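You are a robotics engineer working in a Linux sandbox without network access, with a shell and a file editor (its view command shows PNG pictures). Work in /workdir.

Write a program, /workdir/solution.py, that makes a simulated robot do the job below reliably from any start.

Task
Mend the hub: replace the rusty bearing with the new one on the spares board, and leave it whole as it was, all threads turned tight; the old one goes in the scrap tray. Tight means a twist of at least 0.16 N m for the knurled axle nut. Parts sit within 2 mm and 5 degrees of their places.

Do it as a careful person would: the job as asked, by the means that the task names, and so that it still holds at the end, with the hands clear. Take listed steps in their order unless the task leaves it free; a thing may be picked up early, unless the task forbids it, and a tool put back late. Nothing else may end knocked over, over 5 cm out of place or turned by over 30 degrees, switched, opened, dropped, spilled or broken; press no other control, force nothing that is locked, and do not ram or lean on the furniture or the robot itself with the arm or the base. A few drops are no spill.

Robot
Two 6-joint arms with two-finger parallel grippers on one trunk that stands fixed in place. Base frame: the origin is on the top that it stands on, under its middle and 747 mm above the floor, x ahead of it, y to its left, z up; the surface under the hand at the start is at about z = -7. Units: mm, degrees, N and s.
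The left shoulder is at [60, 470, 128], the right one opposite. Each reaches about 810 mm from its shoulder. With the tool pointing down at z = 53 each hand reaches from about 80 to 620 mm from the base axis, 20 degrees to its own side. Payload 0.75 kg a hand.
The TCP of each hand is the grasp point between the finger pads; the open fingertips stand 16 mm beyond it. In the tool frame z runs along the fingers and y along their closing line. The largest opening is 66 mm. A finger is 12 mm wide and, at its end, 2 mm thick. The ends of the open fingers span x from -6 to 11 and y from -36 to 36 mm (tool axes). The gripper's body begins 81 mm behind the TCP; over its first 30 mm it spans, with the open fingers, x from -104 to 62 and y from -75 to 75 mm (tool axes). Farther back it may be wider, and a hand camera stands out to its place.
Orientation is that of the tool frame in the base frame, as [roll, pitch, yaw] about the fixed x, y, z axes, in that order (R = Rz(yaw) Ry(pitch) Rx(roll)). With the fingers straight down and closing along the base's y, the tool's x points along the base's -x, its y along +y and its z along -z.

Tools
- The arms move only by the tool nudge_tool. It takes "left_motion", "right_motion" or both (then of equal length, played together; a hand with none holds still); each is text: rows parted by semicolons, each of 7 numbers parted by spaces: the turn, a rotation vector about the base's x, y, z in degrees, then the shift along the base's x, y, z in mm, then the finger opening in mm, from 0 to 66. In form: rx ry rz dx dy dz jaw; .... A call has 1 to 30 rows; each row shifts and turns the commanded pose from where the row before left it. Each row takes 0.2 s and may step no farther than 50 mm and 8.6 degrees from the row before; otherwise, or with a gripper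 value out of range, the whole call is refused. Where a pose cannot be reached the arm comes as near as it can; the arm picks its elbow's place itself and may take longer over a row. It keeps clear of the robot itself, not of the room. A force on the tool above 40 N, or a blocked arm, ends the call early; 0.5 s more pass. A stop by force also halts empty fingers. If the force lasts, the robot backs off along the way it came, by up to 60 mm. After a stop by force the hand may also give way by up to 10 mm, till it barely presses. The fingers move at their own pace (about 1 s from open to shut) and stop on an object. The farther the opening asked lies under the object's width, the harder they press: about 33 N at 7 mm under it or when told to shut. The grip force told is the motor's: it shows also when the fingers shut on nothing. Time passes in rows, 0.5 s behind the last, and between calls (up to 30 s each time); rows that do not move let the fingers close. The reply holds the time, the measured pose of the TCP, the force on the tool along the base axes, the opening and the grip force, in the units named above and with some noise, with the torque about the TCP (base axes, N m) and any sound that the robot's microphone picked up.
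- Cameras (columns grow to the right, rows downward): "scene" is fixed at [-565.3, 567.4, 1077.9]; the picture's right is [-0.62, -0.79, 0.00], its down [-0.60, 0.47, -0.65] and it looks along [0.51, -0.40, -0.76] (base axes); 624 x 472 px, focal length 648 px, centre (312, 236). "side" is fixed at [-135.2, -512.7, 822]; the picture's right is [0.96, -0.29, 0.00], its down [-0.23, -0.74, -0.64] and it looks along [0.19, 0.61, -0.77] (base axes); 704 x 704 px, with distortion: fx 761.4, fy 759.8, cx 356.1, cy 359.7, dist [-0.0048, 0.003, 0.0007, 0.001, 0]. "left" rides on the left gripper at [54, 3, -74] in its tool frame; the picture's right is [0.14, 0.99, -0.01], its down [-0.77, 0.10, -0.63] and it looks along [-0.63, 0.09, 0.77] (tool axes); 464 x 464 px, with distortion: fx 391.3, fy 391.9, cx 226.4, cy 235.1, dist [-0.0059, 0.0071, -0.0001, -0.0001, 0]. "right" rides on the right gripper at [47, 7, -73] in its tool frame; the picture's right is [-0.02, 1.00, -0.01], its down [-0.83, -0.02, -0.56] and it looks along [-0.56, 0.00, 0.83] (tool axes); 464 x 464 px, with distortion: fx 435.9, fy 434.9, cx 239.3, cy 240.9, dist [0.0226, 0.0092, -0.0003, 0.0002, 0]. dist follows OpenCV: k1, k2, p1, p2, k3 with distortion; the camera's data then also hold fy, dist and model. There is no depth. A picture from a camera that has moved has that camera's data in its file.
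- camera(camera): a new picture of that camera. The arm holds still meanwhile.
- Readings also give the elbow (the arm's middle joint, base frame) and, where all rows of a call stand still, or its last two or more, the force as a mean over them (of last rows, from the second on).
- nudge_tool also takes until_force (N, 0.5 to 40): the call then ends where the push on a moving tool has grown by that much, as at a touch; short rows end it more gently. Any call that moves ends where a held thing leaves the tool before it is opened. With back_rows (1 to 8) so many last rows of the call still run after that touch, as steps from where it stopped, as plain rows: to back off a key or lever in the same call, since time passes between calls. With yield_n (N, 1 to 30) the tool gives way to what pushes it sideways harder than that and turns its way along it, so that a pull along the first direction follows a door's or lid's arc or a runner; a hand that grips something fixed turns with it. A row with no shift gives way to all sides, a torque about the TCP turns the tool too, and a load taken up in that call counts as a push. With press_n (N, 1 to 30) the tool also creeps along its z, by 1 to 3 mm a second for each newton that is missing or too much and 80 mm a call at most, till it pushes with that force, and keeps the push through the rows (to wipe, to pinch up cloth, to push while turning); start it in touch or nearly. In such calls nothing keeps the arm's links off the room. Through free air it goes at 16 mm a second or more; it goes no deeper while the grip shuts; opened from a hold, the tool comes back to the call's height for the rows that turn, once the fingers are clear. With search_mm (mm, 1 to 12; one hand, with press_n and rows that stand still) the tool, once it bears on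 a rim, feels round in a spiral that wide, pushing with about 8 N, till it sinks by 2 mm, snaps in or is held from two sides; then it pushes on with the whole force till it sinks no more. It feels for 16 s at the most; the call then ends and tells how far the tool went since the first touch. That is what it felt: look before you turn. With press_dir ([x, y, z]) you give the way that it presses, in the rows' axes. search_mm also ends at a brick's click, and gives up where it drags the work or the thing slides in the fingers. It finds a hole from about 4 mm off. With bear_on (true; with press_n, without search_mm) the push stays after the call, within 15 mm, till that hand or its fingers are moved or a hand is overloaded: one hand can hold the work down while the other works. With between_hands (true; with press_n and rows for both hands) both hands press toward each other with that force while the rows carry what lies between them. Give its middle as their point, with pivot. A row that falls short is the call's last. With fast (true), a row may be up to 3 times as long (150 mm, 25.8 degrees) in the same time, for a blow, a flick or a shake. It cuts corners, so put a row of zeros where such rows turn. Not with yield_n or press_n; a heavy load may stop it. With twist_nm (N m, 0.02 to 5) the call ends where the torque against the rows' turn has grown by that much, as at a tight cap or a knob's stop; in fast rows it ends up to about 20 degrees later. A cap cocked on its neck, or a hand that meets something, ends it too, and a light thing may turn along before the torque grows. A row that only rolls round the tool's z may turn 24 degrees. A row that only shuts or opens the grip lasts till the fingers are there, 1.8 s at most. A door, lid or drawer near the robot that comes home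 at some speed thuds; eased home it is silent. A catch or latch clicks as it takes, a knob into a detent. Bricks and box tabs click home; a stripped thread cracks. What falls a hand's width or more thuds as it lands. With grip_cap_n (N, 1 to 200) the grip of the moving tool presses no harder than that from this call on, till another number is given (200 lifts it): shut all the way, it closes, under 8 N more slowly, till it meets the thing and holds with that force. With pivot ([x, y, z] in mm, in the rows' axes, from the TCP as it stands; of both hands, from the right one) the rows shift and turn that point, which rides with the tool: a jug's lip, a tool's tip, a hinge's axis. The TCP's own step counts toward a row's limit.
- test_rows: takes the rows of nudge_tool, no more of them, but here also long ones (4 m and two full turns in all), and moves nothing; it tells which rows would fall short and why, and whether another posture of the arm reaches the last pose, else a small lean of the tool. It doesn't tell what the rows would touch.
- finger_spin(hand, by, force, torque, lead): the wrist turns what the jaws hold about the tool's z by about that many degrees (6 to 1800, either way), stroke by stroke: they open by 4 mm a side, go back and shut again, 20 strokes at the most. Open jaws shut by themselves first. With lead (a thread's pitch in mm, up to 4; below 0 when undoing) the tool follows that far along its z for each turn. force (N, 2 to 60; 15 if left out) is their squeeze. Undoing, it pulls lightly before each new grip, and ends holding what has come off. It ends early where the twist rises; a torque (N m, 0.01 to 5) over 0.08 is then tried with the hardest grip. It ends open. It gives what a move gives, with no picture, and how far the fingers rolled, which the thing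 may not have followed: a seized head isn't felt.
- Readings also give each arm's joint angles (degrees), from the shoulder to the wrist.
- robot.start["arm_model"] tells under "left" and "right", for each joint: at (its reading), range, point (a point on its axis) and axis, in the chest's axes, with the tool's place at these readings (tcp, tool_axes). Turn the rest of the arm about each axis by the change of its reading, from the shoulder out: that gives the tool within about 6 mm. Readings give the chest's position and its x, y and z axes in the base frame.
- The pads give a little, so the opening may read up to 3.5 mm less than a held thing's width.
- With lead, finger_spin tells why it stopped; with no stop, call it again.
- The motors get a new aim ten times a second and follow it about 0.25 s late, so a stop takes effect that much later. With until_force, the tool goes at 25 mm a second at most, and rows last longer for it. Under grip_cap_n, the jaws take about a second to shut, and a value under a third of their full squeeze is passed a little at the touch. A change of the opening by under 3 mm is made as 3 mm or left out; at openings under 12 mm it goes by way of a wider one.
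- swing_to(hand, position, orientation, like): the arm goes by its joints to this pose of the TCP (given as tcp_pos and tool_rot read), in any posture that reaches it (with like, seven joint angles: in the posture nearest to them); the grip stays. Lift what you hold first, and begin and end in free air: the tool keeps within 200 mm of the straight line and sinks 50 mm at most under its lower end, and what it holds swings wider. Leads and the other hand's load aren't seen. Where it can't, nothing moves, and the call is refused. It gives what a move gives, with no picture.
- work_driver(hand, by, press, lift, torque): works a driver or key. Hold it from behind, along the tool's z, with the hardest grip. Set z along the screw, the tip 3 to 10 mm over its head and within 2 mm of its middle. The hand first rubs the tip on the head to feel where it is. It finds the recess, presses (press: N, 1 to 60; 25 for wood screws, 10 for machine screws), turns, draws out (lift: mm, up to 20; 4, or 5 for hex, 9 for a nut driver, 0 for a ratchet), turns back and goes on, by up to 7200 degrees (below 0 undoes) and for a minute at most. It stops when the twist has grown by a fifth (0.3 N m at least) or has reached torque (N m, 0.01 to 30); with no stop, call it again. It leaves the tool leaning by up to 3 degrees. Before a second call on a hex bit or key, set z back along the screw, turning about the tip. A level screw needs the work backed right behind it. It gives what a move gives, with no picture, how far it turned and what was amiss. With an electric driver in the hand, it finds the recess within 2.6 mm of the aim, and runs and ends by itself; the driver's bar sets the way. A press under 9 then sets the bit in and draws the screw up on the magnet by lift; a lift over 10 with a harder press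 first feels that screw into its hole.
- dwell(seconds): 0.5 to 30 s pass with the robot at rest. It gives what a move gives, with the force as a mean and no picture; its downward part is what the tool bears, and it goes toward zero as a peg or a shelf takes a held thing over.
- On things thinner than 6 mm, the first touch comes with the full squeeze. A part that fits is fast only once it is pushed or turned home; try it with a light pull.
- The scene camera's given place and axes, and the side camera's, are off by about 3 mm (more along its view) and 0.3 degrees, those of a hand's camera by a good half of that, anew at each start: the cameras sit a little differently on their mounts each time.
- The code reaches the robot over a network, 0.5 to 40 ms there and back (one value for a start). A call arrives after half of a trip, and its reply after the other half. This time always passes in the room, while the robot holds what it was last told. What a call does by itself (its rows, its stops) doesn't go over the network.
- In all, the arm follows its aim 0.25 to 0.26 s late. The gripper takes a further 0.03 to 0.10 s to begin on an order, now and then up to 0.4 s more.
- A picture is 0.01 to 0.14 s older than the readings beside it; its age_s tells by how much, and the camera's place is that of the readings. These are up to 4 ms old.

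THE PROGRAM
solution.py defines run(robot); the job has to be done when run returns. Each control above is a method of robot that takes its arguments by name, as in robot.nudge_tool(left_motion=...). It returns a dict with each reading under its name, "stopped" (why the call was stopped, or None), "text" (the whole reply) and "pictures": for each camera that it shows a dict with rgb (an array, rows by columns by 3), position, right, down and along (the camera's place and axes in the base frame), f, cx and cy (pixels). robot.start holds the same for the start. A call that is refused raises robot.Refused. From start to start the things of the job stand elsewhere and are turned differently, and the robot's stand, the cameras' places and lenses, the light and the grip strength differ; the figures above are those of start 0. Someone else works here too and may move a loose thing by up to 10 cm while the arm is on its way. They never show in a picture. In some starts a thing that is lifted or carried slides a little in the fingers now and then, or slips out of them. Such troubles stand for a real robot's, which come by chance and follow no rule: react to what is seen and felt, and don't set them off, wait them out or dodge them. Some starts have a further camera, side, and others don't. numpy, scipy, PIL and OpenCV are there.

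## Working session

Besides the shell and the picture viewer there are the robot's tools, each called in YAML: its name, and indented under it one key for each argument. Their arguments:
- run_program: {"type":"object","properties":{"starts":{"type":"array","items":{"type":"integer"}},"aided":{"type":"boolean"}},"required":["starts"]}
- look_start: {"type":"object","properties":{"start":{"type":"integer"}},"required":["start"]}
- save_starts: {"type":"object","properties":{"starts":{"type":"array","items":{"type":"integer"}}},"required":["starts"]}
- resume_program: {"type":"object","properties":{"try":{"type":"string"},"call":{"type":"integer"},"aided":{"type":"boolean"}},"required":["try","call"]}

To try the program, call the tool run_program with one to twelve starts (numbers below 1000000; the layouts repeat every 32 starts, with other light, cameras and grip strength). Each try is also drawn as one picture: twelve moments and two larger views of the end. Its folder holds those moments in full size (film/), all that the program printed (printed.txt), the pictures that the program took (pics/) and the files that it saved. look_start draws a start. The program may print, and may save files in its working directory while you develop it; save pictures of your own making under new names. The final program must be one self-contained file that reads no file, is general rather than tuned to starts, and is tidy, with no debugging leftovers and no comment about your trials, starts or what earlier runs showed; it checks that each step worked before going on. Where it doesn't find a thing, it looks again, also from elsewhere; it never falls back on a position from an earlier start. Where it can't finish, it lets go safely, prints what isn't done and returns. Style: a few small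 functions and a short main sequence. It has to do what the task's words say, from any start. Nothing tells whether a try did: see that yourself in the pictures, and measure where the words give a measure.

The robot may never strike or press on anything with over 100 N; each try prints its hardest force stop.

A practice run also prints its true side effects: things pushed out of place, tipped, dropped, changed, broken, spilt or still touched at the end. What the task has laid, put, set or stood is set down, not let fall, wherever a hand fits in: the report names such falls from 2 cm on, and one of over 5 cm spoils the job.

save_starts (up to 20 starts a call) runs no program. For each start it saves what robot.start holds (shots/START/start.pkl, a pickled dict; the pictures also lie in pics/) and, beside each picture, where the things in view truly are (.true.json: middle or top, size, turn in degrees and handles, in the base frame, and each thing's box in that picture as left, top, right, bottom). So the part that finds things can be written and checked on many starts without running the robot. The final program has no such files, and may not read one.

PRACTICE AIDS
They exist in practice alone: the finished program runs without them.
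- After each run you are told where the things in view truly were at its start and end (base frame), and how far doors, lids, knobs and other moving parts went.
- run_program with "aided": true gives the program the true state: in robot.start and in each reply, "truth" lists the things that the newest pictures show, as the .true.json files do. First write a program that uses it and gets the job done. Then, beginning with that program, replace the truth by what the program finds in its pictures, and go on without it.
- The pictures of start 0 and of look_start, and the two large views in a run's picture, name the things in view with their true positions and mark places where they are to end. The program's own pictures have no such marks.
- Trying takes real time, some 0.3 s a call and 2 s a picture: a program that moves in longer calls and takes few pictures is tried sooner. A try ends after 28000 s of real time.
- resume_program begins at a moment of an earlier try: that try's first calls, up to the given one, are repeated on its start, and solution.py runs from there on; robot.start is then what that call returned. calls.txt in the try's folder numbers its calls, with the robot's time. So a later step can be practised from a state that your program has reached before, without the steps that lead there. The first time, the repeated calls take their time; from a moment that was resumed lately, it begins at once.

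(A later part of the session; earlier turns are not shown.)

```bash
cd /workdir; ls; ls dev tmp runs | head -100; cat dev/arm0.py
```

```text
dev
pics
runs
shots
solution.py
start0
tmp
dev:
arm0.py
base.py
e1.py
e10.py
e11.py
e12.py
e13.py
e14.py
e15.py
e2.py
e3.py
e4.py
e5.py
e6.py
e7.py
e8.py
e9.py
kin.py
last.sh
mont.py
vis0.py

runs:
003_start0
004_start0
005_start0
006_start0
007_start0
008_start0
008_start1
008_start2
008_start3
008_start4
008_start5
009_start0
010_start0
011_start0
012_start0
013_start0
014_start0
015_start0
016_start0
017_start0
018_start0

tmp:
a1.py
a10.py
a2.py
a3.py
a4.py
a5.py
a6.py
a7.py
a8.py
a9.py
dbg.txt
dots.pkl
m.png
m1.png
m2.png
poses.pkl
tab.py
import numpy as np, cv2, pickle, time
np.set_printoptions(precision=2, suppress=True, linewidth=200)
inv = np.linalg.inv
norm = np.linalg.norm
USED = [0, 1, 3, 4, 5, 6]
BAND = np.radians([0.14, 0, 0.48, 0.17, 0.24, 0.18])
LOADED = np.radians([0, 0.0018, 0, 0, 0, 0])
SAG = np.radians([0, 0.6, 0.4, 0.4, 0.4, 0]) / 300
_dbg = open('dbg.txt', 'w')
def dbg(*a):
    print(*a, file=_dbg, flush=True)

def turn(v): return cv2.Rodrigues(np.asarray(v, float))[0]
def turn_of(R):
    w = np.array([R[2, 1] - R[1, 2], R[0, 2] - R[2, 0], R[1, 0] - R[0, 1]]) / 2
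    s, c = norm(w), (np.trace(R[:3, :3]) - 1) / 2
    return w * np.arctan2(s, c) / s if s > 1e-9 else w
def frame(p=(0, 0, 0), R=np.eye(3)):
    T = np.eye(4); T[:3, :3] = R; T[:3, 3] = p; return T
def gap(A, B): return np.r_[A[:3, 3] - B[:3, 3], turn_of(A[:3, :3] @ B[:3, :3].T)]
def shifted(T, d): return frame(T[:3, 3] + d[:3], turn(d[3:]) @ T[:3, :3])
def down(p, yaw=0, lean=0):
    return frame(p, turn([0, 0, np.radians(yaw)]) @ turn([0, np.pi - np.radians(lean), 0]))
def up(T, dz): return frame([0, 0, dz]) @ T

class Arm:
    def __init__(s, robot, hand):
        s.robot, s.hand = robot, hand
        st = robot.start if 'arm_model' in robot.start else pickle.load(open('/workdir/shots/0/start.pkl', 'rb'))
        m = st['arm_model'][hand]; c = np.array(st['chest position'])
        s.q0 = np.radians(m['at'])[USED]; s.points = np.array(m['point'])[USED] + c
        s.axes = np.array(m['axis'])[USED]; s.axes /= norm(s.axes, axis=1)[:, None]
        u, _, v = np.linalg.svd(np.array(m['tool_axes']).T)
        s.tool = frame(np.array(m['tcp']) + c, u @ v)
        s.offset = np.zeros(6); s.base = np.zeros(3)
        s.read(robot.start if hand + '_tcp_pos' in robot.start else robot.dwell(seconds=.5))
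        s.jaw = s.width; s.side = np.zeros(6); s.goal = s.q; s.aim = s.command(s.q)
    def chain(s, q):
        T = np.eye(4); A = []; P = []
        for a, p, d in zip(s.axes, s.points, q - s.q0):
            A.append(T[:3, :3] @ a); P.append(T[:3, :3] @ p + T[:3, 3])
            R = turn(a * d); T = T @ frame(p - R @ p, R)
        T = T @ s.tool; A = np.array(A)
        return T, np.vstack([np.cross(A, T[:3, 3] - P).T, A.T])
    def true(s, q):
        T, J = s.chain(q + s.offset); return frame(s.base) @ T, J
    def solve(s, T, q, model):
        for _ in range(40):
            now, J = model(q); d = np.linalg.solve(J, gap(T, now))
            q = q + d * min(1, 0.3 / max(1e-9, abs(d).max()))
            if abs(d).max() < 1e-4: break
        return q
    def command(s, q):
        lever = s.chain(q)[1][2]
        return s.chain(q + SAG * lever + (BAND + LOADED * abs(lever)) * s.side)[0]
    def read(s, o):
        h = s.hand; s.o = o
        r, p, y = np.radians(o[h + '_tool_rot'])
        s.seen = frame(o[h + '_tcp_pos'], turn([0, 0, y]) @ turn([0, p, 0]) @ turn([r, 0, 0]))
        s.q = s.solve(s.seen, np.radians(o[h + '_joint angles'])[USED], s.chain)
        s.width = o[h + '_grip_width']; return o
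    @property
    def pose(s): return s.true(s.q)[0]
    def play(s, qs, hold=0, **k):
        rows = []
        def row(q):
            aim = s.command(q); d = gap(aim, s.aim); s.aim, s.goal = aim, q
            rows.append(' '.join('%.4f' % v for v in (*np.degrees(d[3:]), *d[:3], s.jaw)))
        for i, q in enumerate(qs):
            ahead = qs[min(i + 2, len(qs) - 1)] - s.goal
            s.side = np.clip(s.side + ahead / np.radians(.15), -1, 1)
            if i == 0: row(s.goal)
            row(q)
        rows += ['0 0 0 0 0 0 %.2f' % s.jaw] * hold
        for i in range(0, len(rows), 30):
            o = s.read(s.robot.nudge_tool(**{s.hand + '_motion': ';'.join(rows[i:i + 30])}, **k))
            if o['stopped']:
                dbg('STOPPED', o['stopped']); s.resync(); break
        return o
    def resync(s):
        s.side = np.zeros(6); s.goal = s.q; s.aim = s.command(s.q)
    def trust(s, gain=1):
        s.goal = s.goal + gain * (s.q - s.goal); s.aim = s.command(s.goal)
    def move(s, T, step=25, **k):
        A = s.true(s.goal)[0]; d = gap(T, A)
        n = int(np.ceil(max(norm(d[:3]) / step, np.degrees(norm(d[3:])) / 7, 1e-6)))
        w = np.r_[.5, np.ones(n - 1), .5] if n > 1 else np.ones(1)
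        qs = []; q = s.goal
        for f in np.cumsum(w) / w.sum():
            q = s.solve(shifted(A, d * f), q, s.true); qs.append(q)
        return s.play(qs, **k)
    def lag(s):
        d = gap(s.pose, s.true(s.goal)[0]); return np.r_[d[:3], np.degrees(d[3:])]
    def reach(s, T, tol=.6, step=25, tries=6):
        s.move(T, step); E = []
        for i in range(tries):
            e = s.lag(); E.append(round(float(norm(e[:3])), 1))
            if norm(e[:3]) < tol: break
            s.trust(1 if norm(e[:3]) > 2.5 else .6); s.move(T)
        dbg('  reach', T[:3, 3], E, s.lag())
    def grip(s, jaw, **k):
        s.jaw = jaw; return s.play([], 1, **k)
    def show(s, tag, *names):
        o, h = s.o, s.hand
        if names: dbg('     ', [(t['name'][:9], t['centre'], t['yaw'], t['tilt']) for t in o.get('truth', []) if 'tilt' in t and any(n in t['name'] for n in names) and t['centre'][:2] != [26, -232]])
        dbg(tag, 't', o['time_s'], 'p', s.pose[:3, 3], 'lag', s.lag(), 'F', o[h + '_force'], 'M', o[h + '_moment'], 'g', s.width, o[h + '_finger_force'],
            [l for l in o['text'].split('\n') if not l.startswith(('left_', 'right_', 'chest', 'time_s')) and 'joints allow' not in l])
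    def look(s, *names, cam=None):
        o = s.robot.camera(camera=cam or s.hand)
        dbg('  truth', [(t['name'], t['centre'], t['yaw'], t['tilt'], t['foot_top_z']) for t in o.get('truth', []) if 'tilt' in t and any(n in t['name'] for n in names) and t['centre'][:2] != [26, -232]])
        return o
def arm0(robot):
    a = Arm(robot, 'right'); a.offset = np.radians([-0.29,-0.06,-0.55,1.09,-3.4,-2.5]); a.base = np.array([-14.9,-1.95,-2.23])
    return a
```

```bash
cd /workdir; cat dev/vis0.py; cat tmp/a4.py; cat dev/last.sh; cat dev/mont.py
```

```text
import numpy as np, cv2, json, glob
from scipy.spatial.transform import Rotation as Rot
from scipy import ndimage as ndi
from scipy.optimize import least_squares
np.set_printoptions(precision=2, suppress=True, linewidth=200)
def load(f):
    d=json.load(open(f[:-4]+'.json')); d={k:(np.array(v) if isinstance(v,list) else v) for k,v in d.items()}
    d['rgb']=cv2.imread(f)[:,:,::-1].copy(); return d
def T_(R,p):
    T=np.eye(4); T[:3,:3]=R; T[:3,3]=p; return T
def camT(d): return T_(Rot.from_matrix(np.array([d['right'],d['down'],d['along']]).T).as_matrix(),d['position'])
def tr(T,P): return P@T[:3,:3].T+T[:3,3]
inv=np.linalg.inv
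def proj(d,P):
    x,y=P[...,0]/P[...,2],P[...,1]/P[...,2]
    k1,k2,p1,p2,k3=d.get('dist',np.zeros(5)); r=x*x+y*y; g=1+r*(k1+r*(k2+r*k3))
    return np.stack([d['f']*(x*g+2*p1*x*y+p2*(r+2*x*x))+d['cx'],d.get('fy',d['f'])*(y*g+p1*(r+2*y*y)+2*p2*x*y)+d['cy']],-1)
def outline(cyls,rings,eye,step=1.0):
    """cyls: (r,z0,z1,flags) ; returns points,tangents,ids in the model frame"""
    P=[];Tn=[];I=[]
    def ring(r,z,i):
        a=np.linspace(0,2*np.pi,int(2*np.pi*r/step),endpoint=False)
        P.append(np.c_[r*np.cos(a),r*np.sin(a),0*a+z]);Tn.append(np.c_[-np.sin(a),np.cos(a),0*a]);I.append(np.full(len(a),i))
    for i,(r,z) in enumerate(rings): ring(r,z,i)
    az=np.arctan2(eye[1],eye[0]); D=np.hypot(*eye[:2])
    for i,(r,z0,z1,side) in enumerate(cyls):
        if side and D>r:
            for sg in(-1,1):
                a=az+sg*np.arccos(r/D); z=np.arange(z0+step/2,z1,step)
                P.append(np.c_[r*np.cos(a)+0*z,r*np.sin(a)+0*z,z]);Tn.append(np.c_[0*z,0*z,0*z+sg]);I.append(np.full(len(z),100+i))
    P=np.vstack(P);Tn=np.vstack(Tn);I=np.concatenate(I)
    ok=visible(P,cyls,eye)
    return P[ok],Tn[ok],I[ok]
def visible(P,cyls,eye):
    ok=np.ones(len(P),bool); d=eye-P
    for r,z0,z1,_ in cyls:
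        ta=(z0+.02-P[:,2])/d[:,2];tb=(z1-.02-P[:,2])/d[:,2]
        lo=np.maximum(np.minimum(ta,tb),0);hi=np.minimum(np.maximum(ta,tb),1)
        t=np.clip(-(P[:,:2]*d[:,:2]).sum(1)/(d[:,:2]**2).sum(1),lo,hi)
        ok&=~((hi>lo)&(np.hypot(*(P[:,:2]+t[:,None]*d[:,:2]).T)<r-.01))
    return ok
def prep(d):
    if 'img' not in d: d['img']=cv2.GaussianBlur(np.sqrt(d['rgb'].astype(np.float32)+10)*20,(0,0),0.7)
    return d['img']
def find_edges(d,u,n,reach):
    s=np.arange(-reach-1,reach+1.01,0.5,dtype=np.float32)
    X=(u[:,None,:]+s[None,:,None]*n[:,None,:]).astype(np.float32)
    v=cv2.remap(prep(d),X[...,0],X[...,1],cv2.INTER_CUBIC,borderMode=cv2.BORDER_REPLICATE)
    g=np.linalg.norm(v[:,2:]-v[:,:-2],axis=2); s=s[1:-1]
    pk=(g[:,1:-1]>=g[:,2:])&(g[:,1:-1]>g[:,:-2])
    sc=pk*np.sqrt(g[:,1:-1])*np.exp(-0.5*(s[1:-1]/(0.7*reach))**2)
    k=sc.argmax(1)+1; i=np.arange(len(u)); a,b,c=g[i,k-1],g[i,k],g[i,k+1]
    off=s[k]+0.25*(a-c)/np.minimum(a-2*b+c,-1e-6)
    w=np.clip((b-4)/12,0,1)*(sc.max(1)>0)
    return np.where(w>0,off,0),w
def draw(d,pts,cols,scale=3,box=None,rot=True):
    im=cv2.resize(d['rgb'][:,:,::-1],None,fx=scale,fy=scale,interpolation=cv2.INTER_CUBIC)
    for u,c in zip(pts,cols):
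        for x,y in u: cv2.circle(im,(int(round((x+.5)*scale-.5)),int(round((y+.5)*scale-.5))),1,c,-1)
    if box is not None:
        cx,cy,h=[int(v*scale) for v in box]; im=cv2.copyMakeBorder(im,h,h,h,h,0)[max(cy,0):max(cy,0)+2*h,max(cx,0):max(cx,0)+2*h]
    return cv2.rotate(im,cv2.ROTATE_180) if rot else im
def step6(T,x): return T@T_(Rot.from_rotvec(x[:3]).as_matrix(),x[3:6])
import sys; sys.path.insert(0,'dev')
from vis0 import *; from mont import mont
import pickle
from scipy.sparse import lil_matrix
S=0.989
PAR=dict(nr=13.3,nt=152.5,nb=140.5,br=6.,bz=152.,cr=16.9,c0=124.,c1=127.,kr=10.,er=16.,lr=19.6,lt=118.,f0=108.5,f1=111.5,g0=60.5,g1=63.5,pa=60.,pb=45.,pz=15.,p0=1.,dr=24.5,dz=111.7,da=0.,fr=28.)
FIX=['lt','fr']
def geom(p,eye,plate=True):
    g=type('G',(),p)
    CY=[(g.nr,g.nb,g.nt,1),(g.kr,g.c1,137,1),(g.cr,g.c0,g.c1,1),(g.er,114,g.c0,1),(g.lr,g.f1,g.lt,1),(g.fr,g.f0,g.f1,1),(15,g.g1,g.f0,0),(g.fr,g.g0,g.g1,1),(19.6,54,g.g0,0),(16,48,58,0),(10,36,48,0),(21,15,36,0)]
    RG=[(g.nr,g.nt,0),(g.nr,g.nb,0),(g.br,g.bz,0),(g.cr,g.c0,0),(g.cr,g.c1,0),(g.fr,g.f0,1),(g.fr,g.f1,1),(g.fr,g.g0,1),(g.fr,g.g1,1),(g.lr,g.lt,0)]
    P=[];Tn=[];K=[]
    for j,(r,z,k) in enumerate(RG):
        a=np.linspace(0,2*np.pi,150 if k else 40 if j==2 else 80,endpoint=False)
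        P.append(np.c_[r*np.cos(a),r*np.sin(a),0*a+z]);Tn.append(np.c_[-np.sin(a),np.cos(a),0*a])
        near=eye[0]*np.cos(a)+eye[1]*np.sin(a)>r
        K.append(np.where(near&(j in(6,8)),-1,3 if j==2 else k))
    az=np.arctan2(eye[1],eye[0]); D=np.hypot(*eye[:2])
    for r,z0,z1,side in CY[:5]:
        for sg in(-1,1):
            a=az+sg*np.arccos(min(1,r/D)); z=np.linspace(z0+1,z1-1,8)
            P.append(np.c_[r*np.cos(a)+0*z,r*np.sin(a)+0*z,z]);Tn.append(np.c_[0*z,0*z,0*z+sg]);K.append(np.full(8,0 if D>90 else -1))
    for nx,ny in((1,0),(0,1),(-1,0),(0,-1)):
        n=np.array([nx,ny,0.]);t=np.array([-ny,nx,0.]);h,l=(g.pa,45) if nx else (g.pb,60)
        s=np.arange(-l+5,l-4,1.5)[:,None]
        P.append(n*h+s*t+[0,0,g.p0 if eye@n>(60 if nx else 45) else g.pz]);Tn.append(t+0*s);K.append(np.full(len(s),2 if plate else -1))
    a=np.arange(16)*np.pi/8+np.radians(g.da)
    Dt=np.c_[g.dr*np.cos(a),g.dr*np.sin(a),0*a+g.dz]
    return np.vstack(P),np.vstack(Tn),np.concatenate(K),CY,Dt
def finger_ok(u):
    return (u[:,0]>66)&(u[:,0]<344)&(u[:,1]<460)&(u[:,1]>5)|(u[:,1]<160)&(u[:,1]>5)&(u[:,0]>4)&(u[:,0]<459)
def samples(d,T,p,plate=True):
    eye=inv(T)[:3,3]/S
    P,Tn,K,CY,Dt=geom(p,eye,plate)
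    u=proj(d,tr(T,P*S)); n=proj(d,tr(T,(P+0.1*Tn)*S))-u; n=n[:,::-1]*[1,-1]; n/=np.linalg.norm(n,axis=1)[:,None]
    ok=np.flatnonzero(finger_ok(u)&(visible(P,CY,eye)|(K==3)&(eye[2]>190))&(K>=0))
    return P[ok],u[ok],n[ok],K[ok],ok,eye
def chroma(d):
    if 'ch' not in d:
        im=d['rgb'].astype(np.float32); c=(im[...,0]-im[...,1])/(im[...,0]+im[...,1]+20)
        d['ch']=dict(d,img=cv2.GaussianBlur(np.dstack([np.clip(c,-.3,.3)*300]*2),(0,0),1.0))
    return d['ch']
def fit(d,T,p,sched):
    Tc=T_(np.eye(3),[0,0,110.]);T0=T;x=np.zeros(6)
    for reach,mode in sched:
        P,u,n,K,_,_=samples(d,T,p); off,w=find_edges(chroma(d) if mode else d,u,n,reach); tg=u+off[:,None]*n
        if mode: w=w*((K==1)|(K==2))
        f=lambda x: np.r_[w*((proj(d,tr(step6(T0@Tc,x)@inv(Tc),P*S))-tg)*n).sum(1),np.repeat(x[:3]*5,16),x[3:]*.02]
        x=least_squares(f,x,loss='cauchy',f_scale=reach/3,x_scale=[.01]*3+[1]*3).x; T=step6(T0@Tc,x)@inv(Tc)
    return T
if __name__=='__main__':
    D=pickle.load(open('tmp/dots.pkl','rb')); fs=list(D)[:-4]
    H=T_(Rot.from_euler('z',-114,degrees=True).as_matrix(),[124,-10,-7.3])
    ds=[load(f) for f in fs];Ts=[];p=dict(PAR)
    for i,d in enumerate(ds):
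        tcp=tr(camT(d),np.array([-6.8,-1.7,87])); rv,e=([3.8,0,1.5],[-13,10,6]) if i in(0,6) else ([2.5,-.8,1.5],[-7,3,14]) if i<6 else ([4.6,1.1,1.5],[-13.5,11.5,2])
        E=T_(np.eye(3),tcp+e)@T_(Rot.from_rotvec(rv,degrees=True).as_matrix(),[0,0,0])@T_(np.eye(3),-tcp)
        Ts.append(fit(d,inv(E@camT(d))@H,p,[(20,1),(14,1),(10,1),(6,1),(4,1),(3,0),(2,0)]))
    # dot phase
    d=ds[13];T=Ts[13];best=min((np.minimum(np.linalg.norm(proj(d,tr(T,geom(dict(p,da=a),np.ones(3)*99)[4]*S))[None]-D[fs[13]][:,None],axis=2).min(1),8).sum(),a) for a in np.arange(0,22.5,.5));p['da']=best[1];print(best)
    names=[k for k in p if k not in FIX]
    for it in range(4):
        obs=[]
        for f,d,T in zip(fs,ds,Ts):
            P,u,n,K,ok,eye=samples(d,T,p); off,w=find_edges(d,u,n,2.5 if it<2 else 2)
            ud=proj(d,tr(T,geom(p,eye)[4]*S)); dd=np.linalg.norm(ud[None]-D[f][:,None],axis=2); m=dd.min(1)<3
            obs.append((ok,eye,u+off[:,None]*n,n,w,dd.argmin(1)[m],D[f][m]))
        def res(x):
            q=dict(p,**dict(zip(names,x))); r=[]
            for i,(d,T,(ok,eye,tg,n,w,di,du)) in enumerate(zip(ds,Ts,obs)):
                Ti=step6(T,x[len(names)+6*i:][:6]); G=geom(q,eye)
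                r.append(np.r_[w*((proj(d,tr(Ti,G[0][ok]*S))-tg)*n).sum(1),np.tile((proj(d,tr(Ti,G[4][di]*S))-du).ravel(),8)])
            return r
        x0=np.r_[[p[k] for k in names],np.zeros(6*len(ds))]; r0=res(x0); sp=lil_matrix((sum(map(len,r0)),len(x0)),dtype=int);a=0
        for i,r in enumerate(r0): sp[a:a+len(r),:len(names)]=1; sp[a:a+len(r),len(names)+6*i:len(names)+6*i+6]=1; a+=len(r)
        R=least_squares(lambda x:np.concatenate(res(x)),x0,jac_sparsity=sp,loss='cauchy',f_scale=.5,x_scale='jac',max_nfev=15)
        p.update(zip(names,R.x)); Ts=[step6(T,R.x[len(names)+6*i:][:6]) for i,T in enumerate(Ts)]
        print(np.median(abs(R.fun)),{k:round(float(v),2) for k,v in p.items()})
    ims=[]
    for f,d,T in zip(fs,ds,Ts):
        u=samples(d,T,p)[1]
        ims.append(draw(d,[u],[(0,255,0)],2,(*u.mean(0),116)))
        C=H@inv(T); E=C@inv(camT(d)); tcp=tr(camT(d),np.array([-6.8,-1.7,87]))
        print(f[-28:-10],'rot',Rot.from_matrix(E[:3,:3]).as_rotvec(degrees=True),'tcp',tcp,'err',tr(E,tcp)-tcp)
    pickle.dump((fs,Ts,p),open('tmp/poses.pkl','wb'))
    mont(ims[:16],rot=False)
d=$(ls -d /workdir/runs/* | tail -1); echo $d $(tail -1 $d/calls.txt); cat $d/dbg.txt | cut -c1-${W:-330}
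ls $d/pics/*.png 2>/dev/null | grep -v 000_ | tail -${N:-12} > /tmp/fs; [ -s /tmp/fs ] && python3 /workdir/dev/mont.py ${1:-3} ${2:-464} $(cat /tmp/fs)
import sys,cv2,numpy as np,glob
def mont(files,cols=4,size=464,out='/workdir/tmp/m.png',rot=True):
    ims=[]
    for f in files:
        im=cv2.imread(f) if isinstance(f,str) else f
        if rot and im.shape[:2]==(464,464): im=cv2.rotate(im,cv2.ROTATE_180)
        k=size/max(im.shape[:2]); im=cv2.resize(im,None,fx=k,fy=k,interpolation=cv2.INTER_AREA if k<1 else cv2.INTER_CUBIC)
        b=np.zeros((size,size,3),np.uint8); b[:im.shape[0],:im.shape[1]]=im[:size,:size]
        if isinstance(f,str): cv2.putText(b,f.split('/')[-1][:-4],(4,16),0,0.5,(0,255,255),1)
        ims.append(b)
    while len(ims)%cols: ims.append(np.zeros_like(ims[0]))
    cv2.imwrite(out,np.vstack([np.hstack(ims[i:i+cols]) for i in range(0,len(ims),cols)]))
if __name__=='__main__':
    mont(sys.argv[3:],int(sys.argv[1]),int(sys.argv[2]))
```

View /workdir/start0/pics/000_scene.png

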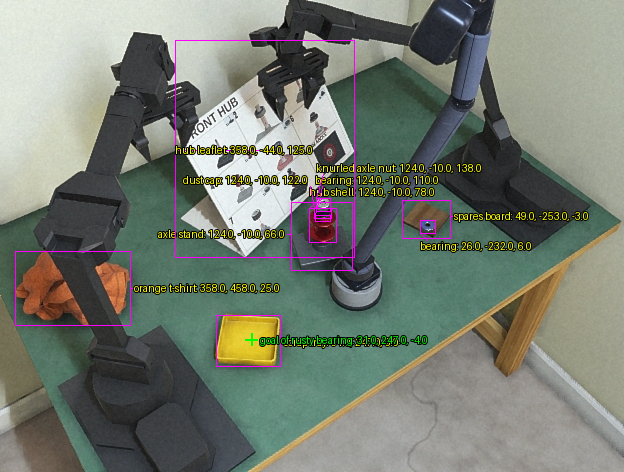

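View /workdir/start0/pics/000_side.png

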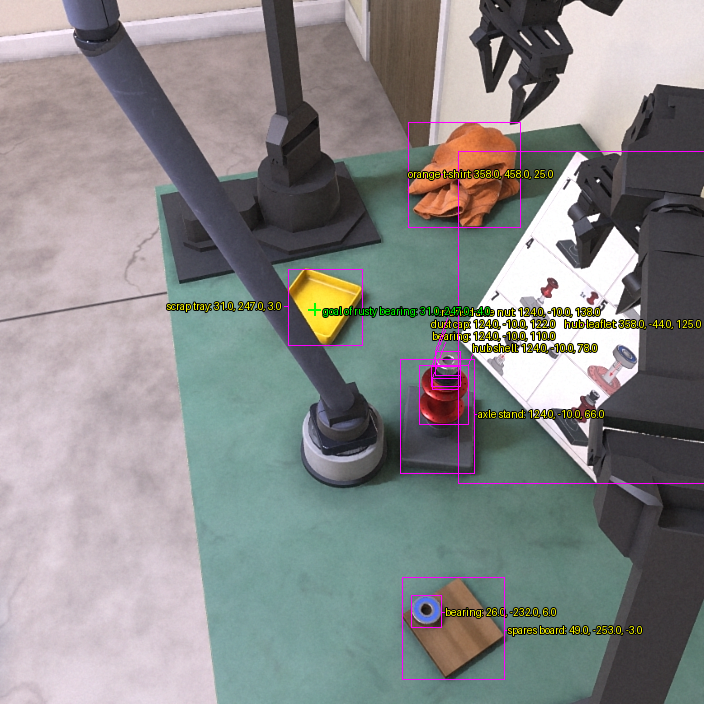

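```bash
cd /workdir; cat dev/e15.py; cat dev/e12.py | head -80; ls runs/012_start0/pics runs/014_start0/pics runs/017_start0/pics | grep png | tr '\n' ' '; cat shots/0/pics/000_scene.true.json | head -c 3500
```

```text
def tb(a):
    return [(t['centre'], t['tilt']) for t in a.o.get('truth', []) if t['name'] == 'bearing' and t['centre'][:2] != [26, -232]]
def run(robot):
    a = arm0(robot); N = ('stand', 'bearing'); Z = -7.3; S = .989; H = np.array([117, -12]); tip = frame([0, 0, -16]); rng = np.random.default_rng(0)
    a.move(up(a.pose, 200 - a.pose[2, 3]), 12)
    for lean in (0, 25):
        G = frame([0, 0, -11.5 + (lean > 0)])
        B = lambda z: down([160, -230, Z + z], 40, lean) @ G
        P = lambda z, d=(0, 0): down([*(H + d), Z + (148 + 5) * S + z], 80, lean) @ G
        a.jaw = 50; a.move(B(190)); a.reach(B(30), tol=1.5); a.move(B(5.5), 4); a.grip(20); a.look(); a.show('grip', *N); a.move(B(190)); a.move(P(40)); a.reach(P(12), tol=1.5); a.look()
        for i in range(16):
            d = rng.uniform(-1.6, 1.6, 2); L = []
            a.move(P(7, d), 4)
            for z in np.arange(3, -6, -1.5):
                a.move(P(z, d)); e = gap(a.pose, P(0))[:3]; L.append(e.round(1))
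                if e[2] < -3 or e[2] - z > 3.5: break
            dbg('IN ' if e[2] < -2.2 else 'no ', d.round(1), *L, tb(a)); a.move(P(12, d), 4)
        a.move(P(3, (.5, 3)), 3)
        for z in np.arange(0, -10, -1.5):
            a.move(P(z, (.5, 3))); dbg('press', z, gap(a.pose, P(0))[:3], a.o['right_force'], tb(a))
        a.move(P(40), 8); a.look(); a.move(B(190)); a.move(B(30)); a.move(B(6), 4); a.grip(50); a.move(B(190))
def run(robot):
    a = arm0(robot); H = (140, -20); a.jaw = 60
    a.move(down([117, -12, 180]), 8)
    a.move(down([*H, 200])); qc = a.solve(a.aim, a.q, a.chain); D = []
    def go(q1, n=1):
        nonlocal qc
        rows = []
        for k in range(1, n + 1):
            aim = a.chain(qc + (q1 - qc) * k / n)[0]; d = gap(aim, a.aim); a.aim = aim
            rows.append(' '.join('%.4f' % v for v in (*np.degrees(d[3:]), *d[:3], a.jaw)))
        a.read(robot.nudge_tool(right_motion=';'.join(rows))); qc = q1; D.append((qc, a.q, n))
    u = np.radians([.6, 1, -1, .6, .6, .6])
    for sg, k in ((1, 14), (-1, 24), (1, 24), (-1, 24)):
        for i in range(k): go(qc + sg * .12 * u)
    for n in (1, 2, 4, 8):
        for sg in (1, -1, 1, -1):
            go(qc + sg * 2.5 * u, n); go(qc)
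    pickle.dump(D, open('D.pkl', 'wb'))
122_side.png 126_right.png 131_right.png 141_right.png 151_right.png 156_right.png 165_right.png 176_right.png 186_right.png 189_right.png 197_right.png 205_right.png 210_right.png 218_right.png 225_right.png 235_right.png 240_right.png 248_right.png 252_right.png 254_right.png 256_right.png 257_side.png 260_side.png 269_right.png 270_side.png 286_right.png 287_side.png 303_right.png 304_side.png 313_right.png 315_right.png {"time_s": 0.0, "things": [{"name": "axle stand", "centre": [124.0, -10.0, 66.0], "size": [119.0, 89.0, 147.0], "yaw": -114.0, "tilt": 0, "foot_top_z": [-7.0, 139.0], "box": [291, 202, 352, 270]}, {"name": "bearing", "centre": [26.0, -232.0, 6.0], "size": [32.0, 31.0, 10.0], "yaw": -92.0, "tilt": 0, "foot_top_z": [1.0, 11.0], "box": [420, 220, 435, 233]}, {"name": "hub shell", "centre": [124.0, -10.0, 78.0], "size": [55.0, 55.0, 63.0], "yaw": -114.0, "tilt": 0, "foot_top_z": [46.0, 109.0], "box": [309, 208, 336, 242]}, {"name": "bearing", "centre": [124.0, -10.0, 110.0], "size": [32.0, 31.0, 10.0], "yaw": -114.0, "tilt": 0, "foot_top_z": [105.0, 115.0], "box": [315, 215, 330, 221]}, {"name": "dust cap", "centre": [124.0, -10.0, 122.0], "size": [34.0, 34.0, 13.0], "yaw": -114.0, "tilt": 0, "foot_top_z": [115.0, 128.0], "box": [314, 208, 331, 218]}, {"name": "knurled axle nut", "centre": [124.0, -10.0, 138.0], "size": [27.0, 25.0, 12.0], "yaw": 176.0, "tilt": 0, "foot_top_z": [132.0, 144.0], "box": [316, 198, 330, 211]}, {"name": "scrap tray", "top": [31.0, 247.0, -4.0], "size": [89.0, 103.0], "yaw": 138.0}, {"name": "hub leaflet", "centre": [358.0, -44.0, 125.0], "size": [420.0, 193.0, 265.0], "yaw": -74.0, "tilt": 0, "foot_top_z": [-7.0, 258.0], "box": [175, 40, 354, 257]}, {"name": "orange t-shirt", "centre": [358.0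, 458.0, 25.0], "corners": [[241.0, 414.0, 5.0], [332.0, 349.0, -2.0], [458.0, 525.0, -3.0], [365.0, 561.0, 3.0]], "top_z": 101.0, "own_corners": [[348.0, 544.0, -6.0], [362.0, 466.0, -6.0], [257.0, 415.0, -6.0], [435.0, 511.0, -6.0]], "lies_open": 0.21, "neck": [325.0, 370.0, -5.0], "box": [15, 251, 130, 325]}, {"name": "scrap tray", "centre": [31.0, 247.0, 3.0], "size": [99.0, 112.0, 21.0], "yaw": -42.0, "tilt": 0, "foot_top_z": [-7.0, 13.0], "box": [216, 315, 280, 366]}, {"name": "spares board", "centre": [49.0, -253.0, -3.0], "size": [79.0, 79.0, 8.0], "yaw": -74.0, "tilt": 0, "foot_top_z": [-7.0, 1.0], "box": [402, 200, 450, 238]}]}
```

```bash
cd /workdir; python3 dev/mont.py 4 400 $(ls runs/012_start0/pics/*right.png runs/013_start0/pics/*right.png runs/014_start0/pics/*right.png | head -16); ls runs/01[0234]_start0/pics/*right.png
```

```text
runs/010_start0/pics/084_right.png
runs/010_start0/pics/093_right.png
runs/010_start0/pics/102_right.png
runs/010_start0/pics/111_right.png
runs/010_start0/pics/118_right.png
runs/012_start0/pics/126_right.png
runs/012_start0/pics/131_right.png
runs/012_start0/pics/141_right.png
runs/012_start0/pics/151_right.png
runs/012_start0/pics/156_right.png
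runs/012_start0/pics/165_right.png
runs/012_start0/pics/176_right.png
runs/012_start0/pics/186_right.png
runs/013_start0/pics/157_right.png
runs/013_start0/pics/168_right.png
runs/013_start0/pics/173_right.png
runs/013_start0/pics/188_right.png
runs/013_start0/pics/193_right.png
runs/014_start0/pics/189_right.png
runs/014_start0/pics/197_right.png
runs/014_start0/pics/205_right.png
runs/014_start0/pics/210_right.png
runs/014_start0/pics/218_right.png
runs/014_start0/pics/225_right.png
runs/014_start0/pics/235_right.png
runs/014_start0/pics/240_right.png
runs/014_start0/pics/248_right.png
runs/014_start0/pics/252_right.png
runs/014_start0/pics/254_right.png
runs/014_start0/pics/256_right.png
```

View /workdir/tmp/m.png

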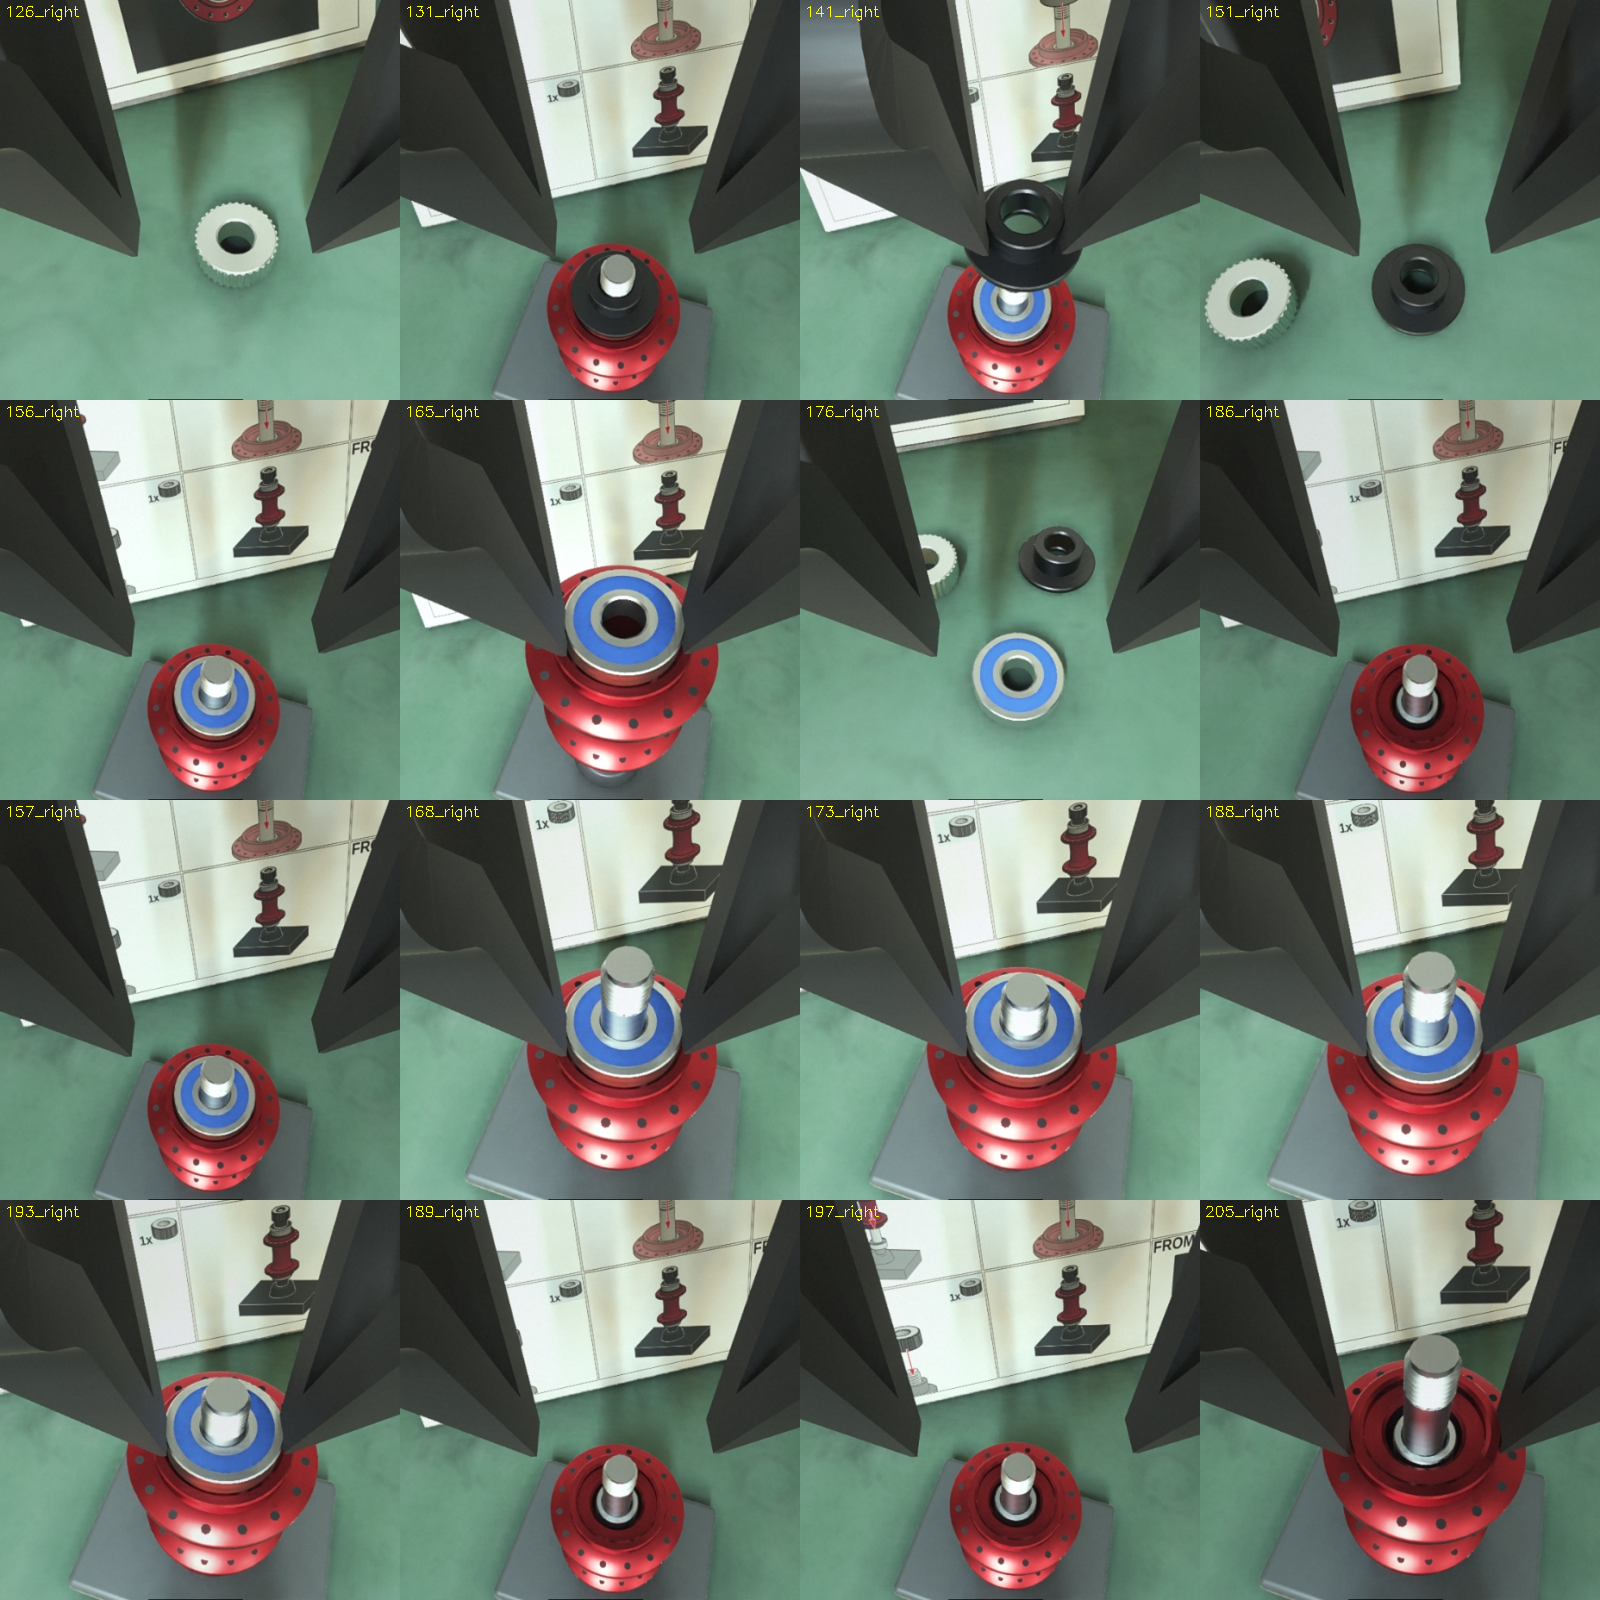

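```bash
cd /workdir; ls runs/*/pics/*side.png | grep -v 000_; python3 dev/mont.py 3 600 $(ls runs/*/pics/*side.png | grep -v 000_ | tail -6)
```

```text
runs/003_start0/pics/063_side.png
runs/009_start0/pics/092_side.png
runs/010_start0/pics/119_side.png
runs/011_start0/pics/121_side.png
runs/012_start0/pics/122_side.png
runs/013_start0/pics/174_side.png
runs/013_start0/pics/194_side.png
runs/014_start0/pics/257_side.png
runs/015_start0/pics/259_side.png
runs/016_start0/pics/260_side.png
runs/016_start0/pics/279_side.png
runs/016_start0/pics/290_side.png
runs/016_start0/pics/309_side.png
runs/017_start0/pics/260_side.png
runs/017_start0/pics/270_side.png
runs/017_start0/pics/287_side.png
runs/017_start0/pics/304_side.png
runs/018_start0/pics/260_side.png
```

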